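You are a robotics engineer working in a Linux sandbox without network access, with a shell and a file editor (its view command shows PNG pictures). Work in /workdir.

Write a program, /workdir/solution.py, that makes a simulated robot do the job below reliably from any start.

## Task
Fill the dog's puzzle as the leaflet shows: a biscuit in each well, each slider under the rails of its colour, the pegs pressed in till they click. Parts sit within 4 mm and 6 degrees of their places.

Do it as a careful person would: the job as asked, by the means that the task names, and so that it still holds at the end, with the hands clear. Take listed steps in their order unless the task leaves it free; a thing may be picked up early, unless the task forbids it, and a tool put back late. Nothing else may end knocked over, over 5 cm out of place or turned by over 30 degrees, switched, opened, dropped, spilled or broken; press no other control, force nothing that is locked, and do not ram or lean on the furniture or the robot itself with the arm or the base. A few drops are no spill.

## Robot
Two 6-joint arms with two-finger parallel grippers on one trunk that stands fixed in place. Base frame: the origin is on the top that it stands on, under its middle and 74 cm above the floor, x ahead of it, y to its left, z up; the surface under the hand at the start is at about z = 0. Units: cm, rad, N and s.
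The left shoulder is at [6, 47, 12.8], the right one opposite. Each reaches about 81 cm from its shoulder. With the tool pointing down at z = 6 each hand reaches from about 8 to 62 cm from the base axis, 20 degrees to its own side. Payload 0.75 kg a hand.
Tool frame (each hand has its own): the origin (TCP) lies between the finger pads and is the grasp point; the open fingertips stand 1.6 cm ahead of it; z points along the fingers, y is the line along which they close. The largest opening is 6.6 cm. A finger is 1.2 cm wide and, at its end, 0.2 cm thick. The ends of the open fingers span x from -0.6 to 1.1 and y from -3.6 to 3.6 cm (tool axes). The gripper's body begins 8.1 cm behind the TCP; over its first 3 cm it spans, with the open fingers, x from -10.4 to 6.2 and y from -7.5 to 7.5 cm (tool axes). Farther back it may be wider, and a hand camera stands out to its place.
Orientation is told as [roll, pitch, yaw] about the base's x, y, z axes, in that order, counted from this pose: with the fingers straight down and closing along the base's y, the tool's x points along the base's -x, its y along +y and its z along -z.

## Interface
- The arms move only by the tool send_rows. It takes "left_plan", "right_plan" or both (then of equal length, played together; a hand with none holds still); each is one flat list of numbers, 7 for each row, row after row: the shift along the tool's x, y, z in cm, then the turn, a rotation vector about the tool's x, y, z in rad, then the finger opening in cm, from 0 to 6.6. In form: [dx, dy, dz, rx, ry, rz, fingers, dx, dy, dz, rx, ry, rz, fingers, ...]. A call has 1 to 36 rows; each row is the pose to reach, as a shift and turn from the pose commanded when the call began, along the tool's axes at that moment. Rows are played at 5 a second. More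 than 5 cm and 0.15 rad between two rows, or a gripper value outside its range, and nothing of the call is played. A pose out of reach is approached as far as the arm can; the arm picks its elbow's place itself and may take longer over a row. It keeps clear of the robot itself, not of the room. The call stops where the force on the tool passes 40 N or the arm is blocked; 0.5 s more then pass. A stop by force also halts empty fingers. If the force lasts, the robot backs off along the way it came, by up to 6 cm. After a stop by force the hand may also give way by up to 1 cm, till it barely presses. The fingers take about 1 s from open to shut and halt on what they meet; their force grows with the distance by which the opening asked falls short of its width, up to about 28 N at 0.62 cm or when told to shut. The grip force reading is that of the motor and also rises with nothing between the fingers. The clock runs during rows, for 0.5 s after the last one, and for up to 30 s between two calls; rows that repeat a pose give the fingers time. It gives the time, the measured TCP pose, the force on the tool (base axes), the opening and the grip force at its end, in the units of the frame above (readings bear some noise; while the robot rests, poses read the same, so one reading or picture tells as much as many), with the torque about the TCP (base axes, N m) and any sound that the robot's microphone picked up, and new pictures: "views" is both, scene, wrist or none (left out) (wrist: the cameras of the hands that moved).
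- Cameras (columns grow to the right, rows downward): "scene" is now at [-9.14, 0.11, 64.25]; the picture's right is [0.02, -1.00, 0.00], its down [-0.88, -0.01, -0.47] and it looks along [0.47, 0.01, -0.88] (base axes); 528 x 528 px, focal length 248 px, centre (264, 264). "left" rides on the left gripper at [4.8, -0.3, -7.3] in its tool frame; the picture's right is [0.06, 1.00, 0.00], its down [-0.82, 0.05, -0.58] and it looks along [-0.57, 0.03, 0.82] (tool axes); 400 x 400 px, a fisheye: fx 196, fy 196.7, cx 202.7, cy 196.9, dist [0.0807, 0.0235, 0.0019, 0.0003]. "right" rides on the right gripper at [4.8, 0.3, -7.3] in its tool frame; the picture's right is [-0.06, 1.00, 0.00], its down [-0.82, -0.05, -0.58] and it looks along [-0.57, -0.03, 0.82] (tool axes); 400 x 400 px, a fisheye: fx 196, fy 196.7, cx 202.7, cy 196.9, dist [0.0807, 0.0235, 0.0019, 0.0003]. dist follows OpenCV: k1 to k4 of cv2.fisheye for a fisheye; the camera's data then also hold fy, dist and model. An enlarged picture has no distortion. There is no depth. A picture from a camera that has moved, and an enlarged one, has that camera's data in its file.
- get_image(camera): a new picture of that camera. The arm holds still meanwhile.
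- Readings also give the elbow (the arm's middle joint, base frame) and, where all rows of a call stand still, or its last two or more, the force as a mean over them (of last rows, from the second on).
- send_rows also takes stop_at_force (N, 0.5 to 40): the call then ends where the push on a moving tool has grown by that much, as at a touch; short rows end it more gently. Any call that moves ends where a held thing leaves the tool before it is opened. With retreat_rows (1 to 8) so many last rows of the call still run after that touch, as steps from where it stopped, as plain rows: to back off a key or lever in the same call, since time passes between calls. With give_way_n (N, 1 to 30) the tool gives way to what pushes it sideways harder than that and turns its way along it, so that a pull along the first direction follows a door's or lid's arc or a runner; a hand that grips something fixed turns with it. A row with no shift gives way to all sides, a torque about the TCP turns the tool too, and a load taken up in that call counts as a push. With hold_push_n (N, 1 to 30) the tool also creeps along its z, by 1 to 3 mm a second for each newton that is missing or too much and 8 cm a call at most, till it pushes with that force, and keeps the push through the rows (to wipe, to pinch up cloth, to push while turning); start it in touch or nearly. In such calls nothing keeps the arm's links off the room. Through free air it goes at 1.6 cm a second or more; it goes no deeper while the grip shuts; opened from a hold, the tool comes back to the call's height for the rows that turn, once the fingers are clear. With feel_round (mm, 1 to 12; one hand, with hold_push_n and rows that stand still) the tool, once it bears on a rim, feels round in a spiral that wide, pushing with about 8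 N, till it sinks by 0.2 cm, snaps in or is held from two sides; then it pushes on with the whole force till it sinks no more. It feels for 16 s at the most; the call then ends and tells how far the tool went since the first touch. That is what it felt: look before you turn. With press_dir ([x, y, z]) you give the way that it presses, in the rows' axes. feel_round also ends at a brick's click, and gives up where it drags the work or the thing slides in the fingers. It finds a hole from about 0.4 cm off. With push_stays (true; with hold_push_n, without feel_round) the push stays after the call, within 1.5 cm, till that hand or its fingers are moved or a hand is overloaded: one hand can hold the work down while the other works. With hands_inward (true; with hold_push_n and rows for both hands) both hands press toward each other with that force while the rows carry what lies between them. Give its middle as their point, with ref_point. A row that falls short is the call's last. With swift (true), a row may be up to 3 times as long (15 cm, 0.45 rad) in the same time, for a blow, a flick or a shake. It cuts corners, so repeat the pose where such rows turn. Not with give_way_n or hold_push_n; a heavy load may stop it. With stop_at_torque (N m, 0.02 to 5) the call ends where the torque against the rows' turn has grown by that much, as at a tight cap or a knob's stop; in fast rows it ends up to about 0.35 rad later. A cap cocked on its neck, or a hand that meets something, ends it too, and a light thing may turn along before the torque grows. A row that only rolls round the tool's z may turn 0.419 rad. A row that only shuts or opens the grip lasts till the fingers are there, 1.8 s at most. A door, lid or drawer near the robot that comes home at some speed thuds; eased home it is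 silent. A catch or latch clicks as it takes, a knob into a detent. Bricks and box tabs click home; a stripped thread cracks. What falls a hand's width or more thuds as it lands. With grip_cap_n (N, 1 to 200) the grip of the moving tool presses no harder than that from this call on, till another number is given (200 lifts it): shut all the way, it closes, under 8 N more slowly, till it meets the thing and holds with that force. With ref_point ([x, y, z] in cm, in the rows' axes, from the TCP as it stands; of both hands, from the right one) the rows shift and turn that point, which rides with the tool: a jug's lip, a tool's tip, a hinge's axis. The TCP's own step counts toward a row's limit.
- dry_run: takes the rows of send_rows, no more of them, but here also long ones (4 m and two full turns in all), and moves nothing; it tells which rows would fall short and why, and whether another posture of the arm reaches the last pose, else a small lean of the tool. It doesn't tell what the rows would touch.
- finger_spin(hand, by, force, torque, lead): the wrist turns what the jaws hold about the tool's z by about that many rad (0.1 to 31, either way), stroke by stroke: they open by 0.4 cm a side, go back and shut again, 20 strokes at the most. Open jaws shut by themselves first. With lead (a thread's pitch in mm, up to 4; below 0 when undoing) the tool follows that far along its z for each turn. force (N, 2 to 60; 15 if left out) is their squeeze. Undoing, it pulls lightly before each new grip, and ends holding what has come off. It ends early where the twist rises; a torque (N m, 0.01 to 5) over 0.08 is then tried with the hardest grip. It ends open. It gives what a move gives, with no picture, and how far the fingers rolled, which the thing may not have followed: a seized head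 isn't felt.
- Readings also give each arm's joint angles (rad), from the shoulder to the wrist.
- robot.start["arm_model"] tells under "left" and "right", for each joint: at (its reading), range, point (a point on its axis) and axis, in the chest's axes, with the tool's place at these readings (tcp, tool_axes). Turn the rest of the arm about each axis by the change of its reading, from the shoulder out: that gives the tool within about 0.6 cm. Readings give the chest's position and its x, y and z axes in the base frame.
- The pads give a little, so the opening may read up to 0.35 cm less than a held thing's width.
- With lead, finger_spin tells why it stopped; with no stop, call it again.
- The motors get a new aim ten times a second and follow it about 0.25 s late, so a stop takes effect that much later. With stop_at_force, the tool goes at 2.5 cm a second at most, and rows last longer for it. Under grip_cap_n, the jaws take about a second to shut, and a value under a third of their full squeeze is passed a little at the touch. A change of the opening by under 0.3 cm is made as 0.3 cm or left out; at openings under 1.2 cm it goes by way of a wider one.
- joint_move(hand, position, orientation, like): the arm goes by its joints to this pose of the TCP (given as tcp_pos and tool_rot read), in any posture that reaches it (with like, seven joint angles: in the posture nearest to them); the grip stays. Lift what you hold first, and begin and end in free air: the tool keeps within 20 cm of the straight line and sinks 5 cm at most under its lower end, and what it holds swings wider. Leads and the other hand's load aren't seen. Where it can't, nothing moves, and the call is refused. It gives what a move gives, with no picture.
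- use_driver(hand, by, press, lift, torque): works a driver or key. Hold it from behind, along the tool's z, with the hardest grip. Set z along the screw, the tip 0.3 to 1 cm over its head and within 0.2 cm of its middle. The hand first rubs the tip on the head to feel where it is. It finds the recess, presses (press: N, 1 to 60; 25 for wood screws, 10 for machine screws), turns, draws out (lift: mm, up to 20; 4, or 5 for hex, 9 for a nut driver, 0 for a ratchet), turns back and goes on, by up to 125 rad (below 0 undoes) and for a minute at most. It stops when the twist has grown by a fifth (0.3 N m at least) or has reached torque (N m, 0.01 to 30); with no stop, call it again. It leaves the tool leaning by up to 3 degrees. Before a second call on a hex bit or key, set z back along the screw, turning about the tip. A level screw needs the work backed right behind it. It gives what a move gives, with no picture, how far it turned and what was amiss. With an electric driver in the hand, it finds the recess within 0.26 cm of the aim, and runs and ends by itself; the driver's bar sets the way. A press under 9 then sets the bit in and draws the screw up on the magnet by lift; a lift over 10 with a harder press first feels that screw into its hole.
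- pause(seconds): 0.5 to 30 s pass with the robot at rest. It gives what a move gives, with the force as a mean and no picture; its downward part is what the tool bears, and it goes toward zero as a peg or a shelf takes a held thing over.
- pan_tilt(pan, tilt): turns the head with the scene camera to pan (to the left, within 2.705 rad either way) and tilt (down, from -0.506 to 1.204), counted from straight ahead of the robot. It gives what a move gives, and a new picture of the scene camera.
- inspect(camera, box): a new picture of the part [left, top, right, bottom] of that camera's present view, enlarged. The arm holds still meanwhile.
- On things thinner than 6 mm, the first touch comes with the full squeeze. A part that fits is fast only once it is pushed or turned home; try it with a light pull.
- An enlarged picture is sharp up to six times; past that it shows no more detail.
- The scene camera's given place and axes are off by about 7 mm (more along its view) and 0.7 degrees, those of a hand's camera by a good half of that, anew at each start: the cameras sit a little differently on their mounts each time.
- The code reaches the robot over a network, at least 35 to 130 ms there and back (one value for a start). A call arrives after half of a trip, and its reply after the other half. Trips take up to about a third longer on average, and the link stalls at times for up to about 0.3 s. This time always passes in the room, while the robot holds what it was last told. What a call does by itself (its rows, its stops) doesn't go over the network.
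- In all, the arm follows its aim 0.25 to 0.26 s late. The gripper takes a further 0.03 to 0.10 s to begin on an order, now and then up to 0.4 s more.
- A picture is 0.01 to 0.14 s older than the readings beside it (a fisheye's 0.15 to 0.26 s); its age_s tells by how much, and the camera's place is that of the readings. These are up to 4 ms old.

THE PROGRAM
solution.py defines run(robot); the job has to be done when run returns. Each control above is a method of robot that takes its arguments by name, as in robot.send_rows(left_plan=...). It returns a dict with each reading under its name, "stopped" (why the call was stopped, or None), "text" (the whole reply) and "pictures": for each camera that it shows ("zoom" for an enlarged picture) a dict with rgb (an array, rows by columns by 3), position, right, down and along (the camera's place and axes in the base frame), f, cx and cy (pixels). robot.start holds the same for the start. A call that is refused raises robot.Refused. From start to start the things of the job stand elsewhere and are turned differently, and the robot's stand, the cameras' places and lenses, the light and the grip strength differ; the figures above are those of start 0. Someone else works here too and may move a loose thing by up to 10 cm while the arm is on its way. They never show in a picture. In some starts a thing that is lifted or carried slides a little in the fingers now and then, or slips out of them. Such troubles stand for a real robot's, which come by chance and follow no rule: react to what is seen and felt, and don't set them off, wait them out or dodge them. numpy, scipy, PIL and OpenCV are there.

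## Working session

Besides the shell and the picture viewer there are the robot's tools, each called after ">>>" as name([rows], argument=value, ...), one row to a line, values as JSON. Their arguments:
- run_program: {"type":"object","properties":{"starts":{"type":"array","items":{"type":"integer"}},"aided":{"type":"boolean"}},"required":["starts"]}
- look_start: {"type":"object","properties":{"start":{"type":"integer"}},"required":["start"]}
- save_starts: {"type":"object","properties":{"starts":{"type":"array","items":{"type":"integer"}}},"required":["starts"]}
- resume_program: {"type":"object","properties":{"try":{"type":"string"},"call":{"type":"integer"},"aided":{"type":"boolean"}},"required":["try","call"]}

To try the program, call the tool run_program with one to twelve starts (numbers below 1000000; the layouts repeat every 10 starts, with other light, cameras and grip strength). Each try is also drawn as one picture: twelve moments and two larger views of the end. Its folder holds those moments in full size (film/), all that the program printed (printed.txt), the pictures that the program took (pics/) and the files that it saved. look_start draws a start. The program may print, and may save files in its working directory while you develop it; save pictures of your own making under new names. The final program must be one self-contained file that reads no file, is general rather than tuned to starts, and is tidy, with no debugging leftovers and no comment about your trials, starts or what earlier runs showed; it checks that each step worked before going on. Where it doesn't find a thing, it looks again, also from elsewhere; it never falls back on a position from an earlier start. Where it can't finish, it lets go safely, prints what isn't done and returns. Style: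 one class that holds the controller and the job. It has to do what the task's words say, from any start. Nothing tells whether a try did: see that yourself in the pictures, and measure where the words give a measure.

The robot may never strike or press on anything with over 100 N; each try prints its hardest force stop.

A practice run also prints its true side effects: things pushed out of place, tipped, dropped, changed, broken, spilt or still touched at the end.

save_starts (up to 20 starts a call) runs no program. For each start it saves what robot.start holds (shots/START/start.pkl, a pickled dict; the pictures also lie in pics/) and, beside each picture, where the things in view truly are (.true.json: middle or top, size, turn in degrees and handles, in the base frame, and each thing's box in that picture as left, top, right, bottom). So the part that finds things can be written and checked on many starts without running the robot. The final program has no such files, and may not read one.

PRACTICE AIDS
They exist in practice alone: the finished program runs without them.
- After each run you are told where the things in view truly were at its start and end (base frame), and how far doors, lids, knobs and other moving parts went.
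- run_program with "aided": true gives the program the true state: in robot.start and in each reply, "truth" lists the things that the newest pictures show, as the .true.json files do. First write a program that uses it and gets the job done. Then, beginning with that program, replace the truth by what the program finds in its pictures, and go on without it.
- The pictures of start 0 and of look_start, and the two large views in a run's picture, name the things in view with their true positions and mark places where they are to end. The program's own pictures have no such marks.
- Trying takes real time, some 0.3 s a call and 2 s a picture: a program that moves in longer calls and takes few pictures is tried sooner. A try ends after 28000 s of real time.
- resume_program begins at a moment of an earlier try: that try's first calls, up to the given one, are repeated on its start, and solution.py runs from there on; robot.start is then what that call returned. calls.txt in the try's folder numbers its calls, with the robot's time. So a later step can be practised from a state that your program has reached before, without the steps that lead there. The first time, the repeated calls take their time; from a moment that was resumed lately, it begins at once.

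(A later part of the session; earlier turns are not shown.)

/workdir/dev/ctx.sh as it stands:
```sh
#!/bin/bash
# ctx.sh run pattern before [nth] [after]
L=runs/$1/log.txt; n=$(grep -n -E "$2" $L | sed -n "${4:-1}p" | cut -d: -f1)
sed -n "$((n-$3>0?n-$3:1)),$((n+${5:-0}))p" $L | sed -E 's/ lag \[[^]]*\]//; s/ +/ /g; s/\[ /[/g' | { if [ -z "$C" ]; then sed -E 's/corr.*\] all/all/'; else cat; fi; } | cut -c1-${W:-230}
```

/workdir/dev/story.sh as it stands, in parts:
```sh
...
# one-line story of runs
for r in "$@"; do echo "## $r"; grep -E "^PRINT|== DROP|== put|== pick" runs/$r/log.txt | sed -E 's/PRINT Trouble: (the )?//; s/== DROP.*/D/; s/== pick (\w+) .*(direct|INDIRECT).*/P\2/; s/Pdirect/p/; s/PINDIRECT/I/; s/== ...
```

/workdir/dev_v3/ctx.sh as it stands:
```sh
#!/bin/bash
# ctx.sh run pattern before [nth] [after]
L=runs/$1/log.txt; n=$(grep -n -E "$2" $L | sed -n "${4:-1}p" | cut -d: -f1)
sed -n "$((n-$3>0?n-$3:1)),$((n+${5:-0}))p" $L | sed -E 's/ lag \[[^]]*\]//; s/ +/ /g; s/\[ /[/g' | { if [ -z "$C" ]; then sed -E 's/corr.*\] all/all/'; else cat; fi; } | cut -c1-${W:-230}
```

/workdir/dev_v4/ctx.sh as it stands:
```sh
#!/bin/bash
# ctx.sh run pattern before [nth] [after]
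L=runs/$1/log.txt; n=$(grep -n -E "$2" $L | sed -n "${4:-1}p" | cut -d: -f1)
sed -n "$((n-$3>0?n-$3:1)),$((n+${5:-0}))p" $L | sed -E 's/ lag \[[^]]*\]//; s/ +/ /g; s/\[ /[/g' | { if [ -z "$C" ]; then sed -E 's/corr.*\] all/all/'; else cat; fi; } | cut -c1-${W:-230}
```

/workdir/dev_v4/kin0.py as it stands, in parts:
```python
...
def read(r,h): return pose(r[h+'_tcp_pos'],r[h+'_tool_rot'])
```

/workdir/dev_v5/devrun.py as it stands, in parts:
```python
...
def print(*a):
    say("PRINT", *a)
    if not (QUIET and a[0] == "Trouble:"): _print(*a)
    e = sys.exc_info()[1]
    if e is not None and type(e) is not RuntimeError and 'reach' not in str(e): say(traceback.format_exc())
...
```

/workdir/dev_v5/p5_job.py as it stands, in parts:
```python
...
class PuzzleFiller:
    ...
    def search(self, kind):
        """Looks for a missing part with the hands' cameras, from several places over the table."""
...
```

```bash
cd /workdir && for r in runs/027*; do echo "## ${r#runs/} snaps $(grep -c snap $r/log.txt) thuds $(grep -c thud $r/log.txt) $(grep -E '^PRINT Trouble|LOOSE|NOT SHOWN|INDIRECT|FALLEN' $r/log.txt | cut -c1-80 | sed 's/PRINT Trouble: //' | tr '\n' ';')"; done; for r in 109 1213; do grep -E "^survey" runs/027_start$r/log.txt | cut -c1-70; W=170 dev/ctx.sh 027_start$r "PRINT Trouble" 7 1 0; done; ls runs/027_start109 | grep -v -E "^(look|view)"
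```

```text
## 027_start100 snaps 4 thuds 0 
## 027_start101 snaps 4 thuds 0 the biscuit isn't where it was;
## 027_start102 snaps 4 thuds 0   LOOSE FIT [-0.67  0.03 -0.37] [-0.3 -8.6  0.1];the right arm can't reach [30.7  7.2  9.2];
## 027_start103 snaps 4 thuds 0   LOOSE FIT [-0.17 -0.01 -0.28] [ 0.2 -9.4  0.8];
## 027_start104 snaps 4 thuds 0 the biscuit isn't where it was;
## 027_start105 snaps 4 thuds 0 
## 027_start106 snaps 4 thuds 0 
## 027_start107 snaps 4 thuds 0   LOOSE FIT [-0.8   0.06 -0.2 ] [ -0.7 -10.6   0.3];the right arm can't reach [21.5  9.8  9.4];
## 027_start108 snaps 4 thuds 0 
## 027_start109 snaps 4 thuds 0 the right camera doesn't show the puzzle;
## 027_start1213 snaps 4 thuds 0 the right camera doesn't show the puzzle;the slider isn't where it was;
## 027_start1319 snaps 4 thuds 0 
survey 1 #7 board [22.36 -5.5 ] -4.2 wall 56.0 seated 0 b [ -0.9 -24.6
survey 6 #23 board [14.78 -6.89] -4.4 wall 56.0 seated 0 b [  7.  -27.
survey 29 #126 board [14.76 -6.9 ] -4.3 wall 56.0 seated 4 s0 [ 3.  23
survey 64 #256 board [14.77 -6.54] -4.2 wall 56.0 seated 8 p [ 14.2 -2
survey 85 #366 board [14.77 -6.55] -4.2 wall 56.0 seated 12 
look 2 #12 right all 0.83/364 brd 0.82
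 move #13 r to [0. -6. 10.] off [-0.09 0.12 0.08] [0.4 0.1 -0.2] F [1. 1. 2.]
look 3 #14 right all 0.09/445 brd 0.09
 move #15 r to [-3. -10. 18.] off [0.15 -0.08 -0.36] [-0.3 -0.1 0.2] F [1. 0. -3.]
look 4 #16 right all 0.17/356 brd 0.16
 move #17 r to [-2. -8. 12.] off [-0.11 0.03 0.14] [0. -0.2 -0.1] F [-1. -4. -0.]
look 5 #18 right all 0.11/414 brd 0.11
PRINT Trouble: the right camera doesn't show the puzzle
survey 1 #7 board [16.28 -1.16] 1.6 wall 61.25 seated 0 b [ -1.1 -29. 
survey 6 #23 board [22.49 -2.37] 2.5 wall 61.25 seated 0 b [ -7.7 -27.
survey 30 #200 board [22.48 -2.37] 2.5 wall 61.25 seated 4 s0 [-5.9 24
survey 59 #299 board [22.39 -2.1 ] 1.9 wall 61.25 seated 7 s1 [-5.8 33
survey 68 #341 board [22.31 -1.73] 2.6 wall 61.25 seated 8 p [  0.4 -2
survey 89 #458 board [22.32 -1.73] 2.5 wall 61.25 seated 12 
look 2 #12 right all 0.76/390 brd 0.76
 move #13 r to [0. -6. 10.] off [0.02 -0.09 -0.08] [-0.4 -0.1 -0.1] F [0. 1. 2.]
look 3 #14 right all 0.11/479 brd 0.11
 move #15 r to [-3. -10. 18.] off [0.04 -0.11 -0.21] [-0.4 0.1 -0.1] F [0. 0. -2.]
look 4 #16 right all 0.07/393 brd 0.07
 move #17 r to [-2. -8. 12.] off [0.01 0.01 0.03] [0.5 -0.4 -0.2] F [-1. -4. -1.]
look 5 #18 right all 0.08/475 brd 0.08
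PRINT Trouble: the right camera doesn't show the puzzle
calls.pkl
calls.txt
film
film.png
log.txt
pics
printed.txt
solution.py
```

```bash
cd /workdir && W=200 dev/ctx.sh 027_start102 "LOOSE" 5 1 32; echo; W=200 dev/ctx.sh 027_start103 "LOOSE" 3 1 14;  echo; W=200 dev/ctx.sh 027_start107 "LOOSE" 3 1 8
```

```text
 press 6 -> [4.04 7.76 2.44] yaw -0.4 lean [-0.2 -0.5] F [-3.9 -8.9 8.5] w 2.55
 #308 t=442.7 send_rows {'the right tool went since the first touch': [0.03, 0.01, -0.38]}
 command #309 moved [-0.05 0.02 0.19] in 0.9s F [-2. -6. -3.]
 move #310 r T to [4. 7.85 9.04] off [-0. 0.08 -0.04] [0. 0.1 0.1] F [-0. -1. -4.] load [3.98 7.84 3.79] w 2.55
 move #311 r to [4. 7.8 12.41] off [-0.03 0.06 0.1 ] [0.1 -0. -0.1] F [4. 9. 0.] load [3.97 7.79 7.31] w 2.55
 LOOSE FIT [-0.67 0.03 -0.37] [-0.3 -8.6 0.1]
look 66 #312 right all 0.91/211 brd 0.91 | load 0.82 w=2.55 hand [0.68 0.03 4.83] 5.0 at [3.97 8.27 7.55] yaw -0.0 lean [0.1 -8.1]
 move #313 r to [4. 7.98 7.87] off [-0.18 0.11 0.38] [0.6 -0.1 -0.1] F [-5. -10. -2.] load [3.81 7.86 3.38] w 2.55
 settle 6 left [-0.03 0.08 0.29] [-0. 0. -0.]
look 67 #320 right all 0.83/230 brd 0.82 | load 0.55 w=2.55 hand [0.72 0.03 4.78] 5.3 at [4. 7.52 2.74] yaw -0.2 lean [0.1 0.2]
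 settle 6 left [0.1 0.26 0.72] [1. -0.5 0.1]
 move #327 r T to [4. 8. 6.67] off [0.01 -0.06 0.06] [-0.1 0.1 -0.1] F [4. 8. 4.] load [4.01 7.65 1.91] w 2.55
 press 8 -> [3.96 7.55 1.28] yaw -0.1 lean [0.3 0.7] F [0.7 2. 7.4] w 2.55
 #329 t=466.6 send_rows {'heard': 'snap'}
 press 14 -> [3.97 7.48 0.68] yaw -0.2 lean [0.3 1. ] F [4.4 11.2 16.8] w 2.55
 press 0 -> [3.98 7.48 0.69] yaw -0.2 lean [0.3 1. ] F [2.4 5.7 12.6] w 2.55
 grip [3.7] -> 3.74 0.1
PRINT Trouble: the right arm can't reach [30.7 7.2 9.2]
 command #333 moved [0.05 0.21 0.29] in 0.8s F [1. 2. 0.]
 command #334 moved [0.83 -48.25 15.11] in 2.6s F [3. 1. 2.]
survey 68 #337 board [25.9 0.26] -6.4 wall 61.0 seated 8 p [4.2 -32.2 0.9] | p [10.8 -24.3 0.9] | p [10.7 -32.3 0.9] | p [2.9 7.3 2.4]
 move #338 l to [2.89 7.32 10.01] off [0.2 -0.28 0.51] [-0.4 -0.6 0.1] F [-3. 5. -1.]
look 69 #339 left all 0.76/300 brd 0.76 | peg 0.97 at [3.99 7.73 0.83] yaw -83.7 lean [-0.6 0.3]
 move #340 l to [0.46 39.19 24.21] off [-0.26 -0.07 0.31] [-0.1 0.2 0.2] F [4. -1. 2.]
 command #341 moved [0.14 0.06 -0.25] in 0.8s F [1. -1. 3.]
 move #342 r to [10.82 -24.35 10.01] off [0.16 0.06 0.51] [0.5 -0.4 -0.1] F [1. -0. 1.]
look 70 #343 right all 0.72/38 brd 0.00 | peg 0.92 at [10.88 -24.41 0.91] yaw -83.4 lean [-0.7 -0.7]
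== pick peg t=489.0 #344 direct z-axis [0.14 0.11 -0.98] y-axis [-0.61 0.79 0. ] open 4.60 room 2.16
 move #345 r to [10.92 -24.38 8.25] off [-0.04 0.01 -0.02] [0. 0.1 0.2] F [1. 1. 2.]
look 71 #346 right all 0.78/43 brd 0.00 | peg 0.93 at [10.98 -24.33 0.91] yaw -83.4 lean [-2. -1.8]
 settle 2 left [-0. -0.02 0.07] [0.6 -0.6 0. ]
 move #349 r to [10.9 -24.4 6.24] off [0.18 0.06 0.3 ] [0.3 -0.3 -0.3] F [0. 1. 4.]
 settle 2 left [0.04 0. -0.08] [0. 0.1 -0.1]
 grip [0. 200.] -> 2.55 26.0
 move #353 r T to [10.89 -24.38 7.8 ] off [-0.16 -0.11 -0.2 ] [-0.2 0.6 -0.1] F [0. -0. -4.] load [10.78 -24.47 2.31] w 2.55
 move #354 r to [-4. 7.87 12.5 ] off [-0.19 -0.18 -0.32] [-0.3 0.4 0.1] F [-4. -10. -2.] load [-4.2 7.49 6.89] w 2.55
look 72 #355 right all 0.86/280 brd 0.84 | load 0.88 w=2.55 hand [1.02 0. 5.11] 10.6 at [-4.26 7.52 6.96] yaw 0.0 lean [-0.3 1.6]
 move #356 r to [-4. 7.78 8.21] off [-0.06 -0.09 -0.7 ] [-0.8 0.1 0.1] F [2. 10. 0.] load [-4.06 7.56 2.31] w 2.55

 grip [0. 6.] -> 1.12 6.5
 move #175 r T to [-0.41 -33.55 4.36] off [0.02 0.1 -0.17] [-0. 0.3 0.1] F [0. -0. -4.] load [-1.13 -33.65 2.28] w 1.12
 move #176 r to [-4.01 -2.85 9.13] off [0.03 -0.05 -0.71] [-0.5 0.3 -0.1] F [-1. -7. -0.] load [-3.98 -3.67 6.5 ] w 1.12
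 LOOSE FIT [-0.17 -0.01 -0.28] [0.2 -9.4 0.8]
look 21 #177 right all 0.78/328 brd 0.78 | load 0.71 w=1.12 hand [-0.11 -0.01 1.78] -29.1 at [-4.06 -3.34 6.75] yaw -0.9 lean [-0.6 -8.7]
 move #178 r to [-4.01 -2.83 6.31] off [-0.03 -0.11 -0.45] [-0.3 0.1 -0.1] F [-1. -8. -0.] load [-4.04 -3.72 4.26] w 1.12
 settle 1 left [0.05 -0.01 -0.08] [0.3 0. -0. ]
look 22 #180 right all 0.70/335 brd 0.70 | load 0.70 w=1.12 hand [-0.18 -0. 2.06] -29.1 at [-4.04 -3.68 4.45] yaw 0.4 lean [0.1 0.5]
 settle 1 left [0.05 -0.02 0.14] [0.3 0.1 -0. ]
 move #182 r to [-4. -2.75 5.69] off [-0.1 0.08 -0.32] [0. -0.1 -0.1] F [0. 1. 1.] load [-4.1 -3.51 3.48] w 1.12
 move #183 r to [-4. -2.75 4.79] off [-0.09 0.01 -0.16] [-0. -0.1 0. ] F [1. 3. 2.] load [-4.09 -3.59 2.74] w 1.12
 move #184 r to [-4. -2.75 3.89] off [0.1 -0.04 -0.13] [-0.3 0.4 0. ] F [-0. -1. 2.] load [-3.91 -3.65 1.87] w 1.12
 move #185 r to [-4. -2.75 3.09] off [-0. -0.02 0.13] [-0.1 -0. -0.1] F [1. 3. 9.] load [-4. -3.62 1.33] w 1.12
 grip [1.61] -> 1.12 0.1
 move #187 r to [-4.03 -0.59 7.15] off [-0.01 0.01 0.12] [0.1 0.1 0. ] F [-0. -8. -1.]
look 23 #188 right all 0.76/428 brd 0.76 | biscuit 0.86 at [-4.05 -3.72 0.7 ] yaw 1.0 lean [0. 0.]
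 move #189 r to [12.87 -39.25 24.12] off [-0.13 0.03 0.07] [0.1 0.2 -0.1] F [4. 1. 3.]
 command #190 moved [0.05 -0.02 -0.05] in 0.8s F [-0. -1. 0.]

 command #304 moved [-0.01 0.01 0. ] in 0.8s F [-1. -1. -1.]
 move #305 r T to [-3.79 7.65 9.01] off [-0.05 -0.1 -0.33] [-0.4 0. 0.1] F [0. -1. -2.] load [-3.85 7.47 3.42] w 2.53
 move #306 r to [-4.02 7.81 12.46] off [-0.08 -0.17 -0.45] [-0.2 0.1 0.2] F [-2. -8. -2.] load [-4.09 7.53 6.75] w 2.53
 LOOSE FIT [-0.8 0.06 -0.2 ] [-0.7 -10.6 0.3]
look 70 #307 right all 0.90/275 brd 0.91 | load 0.84 w=2.53 hand [0.5 0.06 4.99] 3.0 at [-4.1 8.5 7.06] yaw 0.3 lean [-0.6 -12.3]
 move #308 r to [-4. 7.96 8.01] off [0.1 -0.08 0.04] [-0.1 0.1 -0.4] F [-3. -11. -1.] load [-3.91 7.63 3.04] w 2.53
look 71 #309 right all 0.86/296 brd 0.84 | load 0.83 w=2.53 hand [0.51 0.05 4.98] 3.0 at [-3.9 7.65 3.07] yaw -0.3 lean [0.2 -0.2]
 settle 2 left [-0. -0.07 -0.03] [-0.4 0. -0.4]
 move #312 r T to [-4. 7.97 6.85] off [0.09 0.06 0.71] [0.5 -0.3 -0.1] F [4. 8. 0.] load [-3.88 7.82 2.56] w 2.53
 press 6 -> [-3.89 7.73 2.29] yaw -0.1 lean [-0.2 -0.1] F [-3.7 -11. 5.2] w 2.53
 #314 t=462.1 send_rows {'stopped': 'stopped in row 3 (right hand): it sank and bears again, or is held from two sides; the commanded pose is now the measured one', 'the right tool went since the firs
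 command #315 moved [-0.02 -0.01 0.04] in 0.8s F [-4. -11. -8.]
```

```bash
cd /workdir && W=190 dev/ctx.sh 027_start102 "LOOSE" 22 1 -5; echo; W=190 dev/ctx.sh 027_start107 "LOOSE" 19 1 -3; echo ...;  W=190 dev/ctx.sh 027_start107 "LOOSE" -8 1 24
```

```text
 move #280 r to [4. 7.81 12.58] off [0.26 -0.17 -0.17] [-0.3 -0.1 -0. ] F [-4. -9. -3.] load [4.29 7.55 7.03] w 2.55
look 62 #281 right all 0.87/226 brd 0.86 | load 0.87 w=2.55 hand [1.44 -0.03 5.28] 13.9 at [4.35 7.45 6.94] yaw -0.0 lean [-0.3 0.6]
 move #282 r to [4.01 7.85 8.48] off [0. -0.16 -0.71] [-0.6 0.3 -0.2] F [2. 6. 3.] load [4. 7.49 2.29] w 2.55
 settle 6 left [-0.1 0.01 -0.07] [-0.1 -0.1 0. ]
look 63 #289 right all 0.90/188 brd 0.90 | load 0.73 w=2.55 hand [1.44 -0.02 5.28] 13.7 at [4.08 7.7 3.1 ] yaw -0.0 lean [0.3 -0.4]
 settle 1 left [-0.04 -0.01 -0.13] [-0.6 -0.2 -0. ]
 move #291 r T to [4.01 7.86 7.32] off [0.01 0.21 0.67] [0.5 -0.1 0.1] F [-1. -5. 7.] load [4. 7.99 2.52] w 2.55
 press 6 -> [3.99 7.99 2.51] yaw 0.1 lean [-0.1 -0.5] F [-3.4 -6.2 6.7] w 2.55
 #293 t=409.7 send_rows {'the right tool went since the first touch': [-0.02, 0.0, -0.38]}
 command #294 moved [0.05 0. 0.09] in 0.8s F [-3. -6. -2.]
 move #295 r T to [4.04 8.09 9.3 ] off [-0.02 0.04 0.08] [-0. 0.1 -0. ] F [1. 2. -3.] load [4.04 8. 3.91] w 2.55
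 move #296 r to [4.01 7.86 12.68] off [0.14 -0.05 0.08] [0.2 -0.2 -0.1] F [5. 11. 2.] load [4.17 7.71 7.28] w 2.55
look 64 #297 right all 0.86/206 brd 0.86 | load 0.87 w=2.55 hand [1.01 0.03 5.2 ] 10.6 at [4.14 8.09 7.45] yaw -0.1 lean [0.5 -3.3]
 move #298 r to [4. 7.76 8.3 ] off [0.04 0.02 0.12] [-0. -0.1 0.1] F [-4. -9. -2.] load [4.05 7.75 3.12] w 2.55
look 65 #299 right all 0.89/203 brd 0.89 | load 0.56 w=2.55 hand [1.27 0.02 5.05] 13.2 at [4.02 7.51 3.31] yaw 0.1 lean [-0.2 2.4]
 settle 6 left [-0.03 0.07 0.05] [2. -0.8 0. ]
 move #306 r T to [4. 7.8 7.05] off [0.05 0.01 0.62] [0.4 -0.3 -0.4] F [4. 7. 4.] load [4.08 7.77 2.47] w 2.55
 press 6 -> [4.04 7.76 2.44] yaw -0.4 lean [-0.2 -0.5] F [-3.9 -8.9 8.5] w 2.55

 move #278 r to [9.63 -25.26 8.26] off [0.19 -0.05 -0.13] [-0.1 -0.3 0.3] F [1. 1. 1.]
look 67 #279 right all 0.62/69 brd 0.30 | peg 0.96 at [9.86 -25.1 0.95] yaw -89.5 lean [-3.5 -2.3]
 settle 5 left [-0.01 -0.07 0. ] [0.3 -0.3 0. ]
 move #285 r to [9.58 -25.27 6.28] off [0.03 0.09 0.36] [0.4 -0.3 0. ] F [0. 1. 2.]
 settle 2 left [-0.06 -0. -0.04] [-0.3 0.2 -0. ]
 grip [0. 200.] -> 2.56 31.5
 move #289 r T to [9.64 -25.36 7.88] off [-0.18 -0.11 -0.19] [0. 0.3 -0.1] F [0. 0. -4.] load [9.73 -25.31 2.36] w 2.56
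 move #290 r to [-4. 7.77 12.55] off [-0.05 0.02 -0.61] [-0.5 0.4 -0.1] F [-2. -10. -2.] load [-4.09 7.69 6.59] w 2.56
look 68 #291 right all 0.89/282 brd 0.89 | load 0.88 w=2.56 hand [1.5 0.09 5.02] 15.4 at [-4.17 7.45 6.7 ] yaw -0.4 lean [1.2 2.4]
 move #292 r to [-4.02 7.83 8.24] off [0.13 -0.17 -0.28] [-0.6 -0.2 0. ] F [3. 10. -0.] load [-3.85 7.49 2.72] w 2.56
 settle 2 left [0.07 0.01 0.03] [0.1 -0.1 0.2]
look 69 #295 right all 0.88/258 brd 0.90 | load 0.87 w=2.56 hand [1.51 0.09 5.04] 15.6 at [-4.11 7.72 2.94] yaw -0.1 lean [0.3 0.3]
 settle 5 left [-0.03 -0.04 -0.09] [-0. -0.1 0.1]
 move #301 r T to [-4.02 7.81 7.11] off [0.21 0.27 0.64] [0.8 -0.4 -0.2] F [1. 2. 12.] load [-3.76 8.06 2.49] w 2.56
 press 6 -> [-3.75 8.09 2.49] yaw -0.2 lean [-0.4 -0.9] F [-1.7 -4.1 10.3] w 2.56
 #303 t=445.8 send_rows {'the right tool went since the first touch': [0.02, -0.48, -0.34]}
 command #304 moved [-0.01 0.01 0. ] in 0.8s F [-1. -1. -1.]
...dev/ctx.sh: line 4: n--8>0?n--8:1: arithmetic syntax error in expression (error token is "8>0?n--8:1")
```

```bash
cd /workdir && cat > dev/xins.py <<'EOF'
import glob,re,sys,numpy as np,collections
np.set_printoptions(precision=2,suppress=True,linewidth=200)
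V=lambda s:np.array(s.split(),float)
R=[]
for f in sorted(sum((glob.glob(f'runs/{a}/log.txt') for a in sys.argv[1:]),[])):
    L=open(f).read().split('\n'); kind=None
    for i,l in enumerate(L):
        if l.startswith('== pick'): kind=l.split()[2]
        m=re.search(r'move #\d+ (.) T to \[([^\]]*)\] off \[([^\]]*)\].* load \[([^\]]*)\]',l)
        if not m or kind=='biscuit': continue
        j=i-1
        while L[j].startswith('  settle'): j-=1
        if not(L[j].startswith('look') and '| load' in L[j]): continue
        z=V(re.search(r' at \[([^\]]*)\]',L[j]).group(1))
        if z[2]<2.6 and kind=='slider': continue
        load=V(m.group(4)); nxt=' '.join(L[i+1:i+5])
        stage=0 if 'press 6' not in L[i+1] else 1 if 'first touch' not in L[i+2] else 2 if ' T to' not in L[i+4] else 3
        y=7.72 if kind=='peg' else 10
        R.append((kind,m.group(1),int(np.sign(load[0])),int(np.sign(load[1])),stage,load[0]-4*np.sign(load[0]),load[1]-y*np.sign(load[1]),load[2],f.split('/')[1],i+1))
for key in sorted({r[:4] for r in R}):
    g=[r for r in R if r[:4]==key]; a=np.array([r[5:8] for r in g])
    print(key,len(g),np.bincount([r[4] for r in g],minlength=4),'mean',a.mean(0),'sd',a.std(0))
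for r in R:
    if r[4]>0 and r[0]=='peg': print(r[:5],np.array(r[5:8]),*r[8:])
EOF
python dev/xins.py '021*' '023*' '025*' '027*'
```

```text
('peg', 'l', -1, 1) 7 [6 0 1 0] mean [-4.38  7.98  1.06] sd [4.35 7.01 0.89]
('peg', 'l', 1, 1) 1 [1 0 0 0] mean [ 0.04 -0.01  2.01] sd [0. 0. 0.]
('peg', 'r', -1, -1) 46 [31  5 10  0] mean [-1.6  -2.41  1.75] sd [3.56 5.43 0.72]
('peg', 'r', -1, 1) 38 [ 9  8 20  1] mean [0.02 0.05 2.19] sd [0.06 0.1  0.18]
('peg', 'r', 1, -1) 40 [30  7  3  0] mean [0.02 0.04 2.01] sd [0.04 0.05 0.12]
('peg', 'r', 1, 1) 42 [12 13 14  3] mean [0.03 0.1  2.22] sd [0.06 0.15 0.24]
('slider', 'l', -1, -1) 39 [34  5  0  0] mean [ 0.   -0.01  2.55] sd [0.04 0.08 0.15]
('slider', 'l', -1, 1) 38 [38  0  0  0] mean [-0.43  0.26  2.53] sd [2.5  1.66 0.06]
('slider', 'l', 1, -1) 39 [33  4  2  0] mean [ 0.01 -0.03  2.56] sd [0.04 0.11 0.16]
('slider', 'l', 1, 1) 44 [41  3  0  0] mean [-0.   -0.44  2.56] sd [0.04 1.34 0.12]
('slider', 'r', -1, -1) 1 [1 0 0 0] mean [-0.03 -0.1   2.66] sd [0. 0. 0.]
('peg', 'r', -1, 1, 2) [-0.06  0.    2.22] 021_start30 240
('peg', 'r', -1, -1, 2) [0.08 0.04 2.3 ] 021_start30 290
('peg', 'r', 1, 1, 2) [0.01 0.22 2.28] 021_start31 224
('peg', 'r', -1, 1, 2) [0.01 0.15 2.18] 021_start31 252
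('peg', 'r', 1, 1, 1) [0.04 0.05 2.32] 021_start33 250
('peg', 'r', -1, -1, 2) [0.09 0.14 2.29] 021_start33 324
('peg', 'r', 1, 1, 2) [0.12 0.03 2.35] 021_start34 230
('peg', 'r', -1, 1, 2) [0.07 0.05 2.29] 021_start34 255
('peg', 'r', 1, 1, 3) [0.23 0.37 2.53] 021_start35 221
('peg', 'r', 1, 1, 2) [-0.02  0.21  2.39] 021_start35 231
('peg', 'r', 1, -1, 1) [-0.01  0.12  2.19] 021_start35 280
('peg', 'r', -1, -1, 1) [0.02 0.13 2.21] 021_start35 306
('peg', 'r', 1, 1, 1) [-0.02 -0.01  2.07] 021_start36 219
('peg', 'r', 1, -1, 1) [0.02 0.05 2.14] 021_start36 269
('peg', 'r', -1, -1, 2) [0.06 0.04 2.19] 021_start36 295
('peg', 'r', 1, 1, 2) [0.03 0.36 2.49] 021_start37 215
('peg', 'r', -1, 1, 2) [-0.01  0.17  2.37] 021_start37 244
('peg', 'r', 1, -1, 1) [0.01 0.02 2.07] 021_start37 273
('peg', 'r', -1, 1, 2) [0.14 0.13 2.32] 021_start39 247
('peg', 'r', 1, 1, 1) [-0.04  0.17  2.35] 021_start47 223
('peg', 'r', -1, 1, 1) [0.   0.3  2.34] 021_start47 249
('peg', 'r', 1, -1, 2) [0.02 0.07 2.18] 021_start47 275
('peg', 'r', -1, 1, 2) [-0.06  0.1   2.34] 023_start32 270
('peg', 'r', 1, -1, 1) [0.03 0.09 2.18] 023_start32 295
('peg', 'r', -1, -1, 1) [-0.03  0.11  2.16] 023_start32 319
('peg', 'r', 1, 1, 2) [-0.01  0.32  2.46] 023_start38 241
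('peg', 'r', -1, -1, 1) [0.02 0.05 2.22] 023_start38 317
('peg', 'r', -1, 1, 1) [-0.01 -0.01  2.19] 023_start40 257
('peg', 'r', 1, -1, 2) [0.18 0.21 2.32] 023_start40 282
('peg', 'r', -1, -1, 1) [0.03 0.05 2.26] 023_start40 309
('peg', 'r', 1, 1, 1) [0.04 0.39 2.49] 023_start41 230
('peg', 'r', 1, -1, 1) [0.02 0.08 2.16] 023_start41 280
('peg', 'r', 1, 1, 1) [-0.07  0.12  2.25] 023_start42 238
('peg', 'r', -1, -1, 2) [0.02 0.13 2.16] 023_start42 309
('peg', 'r', 1, 1, 1) [0.12 0.01 2.3 ] 023_start43 238
('peg', 'r', -1, 1, 2) [0.11 0.03 2.26] 023_start43 262
('peg', 'r', 1, 1, 2) [-0.01  0.15  2.3 ] 023_start44 247
('peg', 'r', -1, 1, 1) [-0.06  0.03  2.23] 023_start44 273
('peg', 'r', -1, -1, 2) [0.08 0.12 2.22] 023_start44 324
('peg', 'r', 1, 1, 2) [0.13 0.22 2.36] 023_start45 232
('peg', 'r', -1, 1, 1) [0.05 0.05 2.15] 023_start45 260
('peg', 'r', -1, 1, 2) [0.04 0.1  2.25] 023_start46 254
('peg', 'r', 1, 1, 1) [0.04 0.15 2.37] 023_start48 230
('peg', 'r', -1, 1, 2) [-0.05 -0.02  2.36] 023_start48 256
('peg', 'r', -1, -1, 2) [0.   0.19 2.38] 023_start48 306
('peg', 'r', 1, 1, 2) [0.05 0.05 2.21] 023_start49 245
('peg', 'r', -1, 1, 1) [-0.04 -0.01  2.23] 023_start49 274
('peg', 'r', 1, -1, 1) [-0.03  0.09  2.23] 023_start49 298
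('peg', 'r', -1, -1, 2) [0.   0.16 2.25] 023_start49 324
('peg', 'r', -1, 1, 2) [0.01 0.11 2.26] 025_start0 482
('peg', 'r', -1, 1, 2) [-0.07 -0.11  2.19] 025_start2 377
('peg', 'l', -1, 1, 2) [ 0.1  -0.03  2.25] 025_start25 338
('peg', 'r', 1, 1, 2) [0.1  0.13 2.25] 025_start4 287
('peg', 'r', -1, 1, 1) [0.15 0.14 2.3 ] 025_start4 311
('peg', 'r', 1, 1, 1) [0.04 0.08 2.12] 025_start53 279
('peg', 'r', -1, 1, 1) [0.   0.01 2.16] 025_start53 303
('peg', 'r', 1, 1, 1) [ 0.02 -0.07  2.31] 025_start7 314
('peg', 'r', -1, -1, 2) [0.12 0.04 2.16] 025_start7 457
('peg', 'r', 1, 1, 2) [0.05 0.17 2.36] 025_start8 416
('peg', 'r', -1, 1, 2) [0.03 0.17 2.34] 025_start8 442
('peg', 'r', -1, 1, 2) [0.01 0.11 2.27] 027_start100 254
('peg', 'r', 1, 1, 2) [0.09 0.42 2.54] 027_start101 242
('peg', 'r', -1, 1, 2) [0.08 0.04 2.38] 027_start101 272
('peg', 'r', 1, 1, 3) [0.   0.27 2.52] 027_start102 239
('peg', 'r', 1, 1, 3) [0.08 0.05 2.47] 027_start102 249
('peg', 'r', -1, 1, 2) [0.01 0.09 2.33] 027_start102 294
('peg', 'r', 1, -1, 1) [-0.02  0.05  2.23] 027_start102 321
('peg', 'r', -1, -1, 1) [0.05 0.03 2.19] 027_start102 348
('peg', 'r', -1, 1, 2) [0.   0.07 2.22] 027_start103 260
('peg', 'r', 1, 1, 1) [0.11 0.26 2.4 ] 027_start104 244
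('peg', 'r', 1, 1, 2) [0.06 0.26 2.55] 027_start105 236
('peg', 'r', 1, -1, 2) [0.03 0.05 2.21] 027_start105 286
('peg', 'r', 1, 1, 1) [-0.01 -0.05  2.27] 027_start106 231
('peg', 'r', -1, 1, 2) [0.03 0.01 2.17] 027_start106 257
('peg', 'r', 1, 1, 1) [0.06 0.19 2.39] 027_start107 238
('peg', 'r', -1, 1, 3) [0.24 0.34 2.49] 027_start107 266
('peg', 'r', -1, 1, 2) [0.12 0.1  2.56] 027_start107 277
('peg', 'r', -1, -1, 2) [0.04 0.08 2.3 ] 027_start107 333
('peg', 'r', 1, 1, 1) [ 0.03 -0.1   2.09] 027_start108 236
('peg', 'r', 1, 1, 2) [-0.01  0.17  2.33] 027_start109 247
('peg', 'r', -1, 1, 2) [0.01 0.04 2.25] 027_start109 275
('peg', 'r', 1, 1, 2) [0.1  0.11 2.31] 027_start1213 258
('peg', 'r', -1, 1, 2) [0.01 0.01 2.2 ] 027_start1213 287
('peg', 'r', -1, -1, 2) [0.02 0.06 2.23] 027_start1213 337
('peg', 'r', -1, 1, 1) [0.02 0.08 2.2 ] 027_start1319 257
```

```bash
cd /workdir; ls; ls dev; cat dev/build.sh; wc -l dev/p*.py
```

```text
__pycache__
dev
dev_v1
dev_v2
dev_v3
dev_v4
dev_v5
log.txt
pics
runs
shots
solution.py
start0
D.pkl
D1.pkl
ba0.py
base0.py
build.sh
bundle.py
colours.pkl
ctx.sh
devrun.py
ed.py
env0.py
kin0.py
load.py
mont.py
p1_geom.py
p2_shapes.py
p3_vision.py
p3_vision_old.py
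p4_arm.py
p5_job.py
prep.py
relook.py
resurvey.py
shapes0.py
story.sh
sum.sh
views.pkl
viz.py
x1.py
x2.py
x3.py
x4.py
xaim.py
xaim2.py
xbis.py
xcover.py
xdesc.py
xdrop.py
xins.py
xleaf.py
xres.py
xshow.py
xstart.py
xwall.py
#!/bin/bash
cd /workdir
cat dev/p1_geom.py dev/p2_shapes.py dev/p3_vision.py dev/p4_arm.py dev/p5_job.py > solution.py
for f in "$@"; do cat dev/$f.py >> solution.py; done
python -m py_compile solution.py && wc -l solution.py
  196 dev/p1_geom.py
  114 dev/p2_shapes.py
  249 dev/p3_vision.py
  187 dev/p3_vision_old.py
   68 dev/p4_arm.py
  887 dev/p5_job.py
   46 dev/prep.py
 1747 total
```

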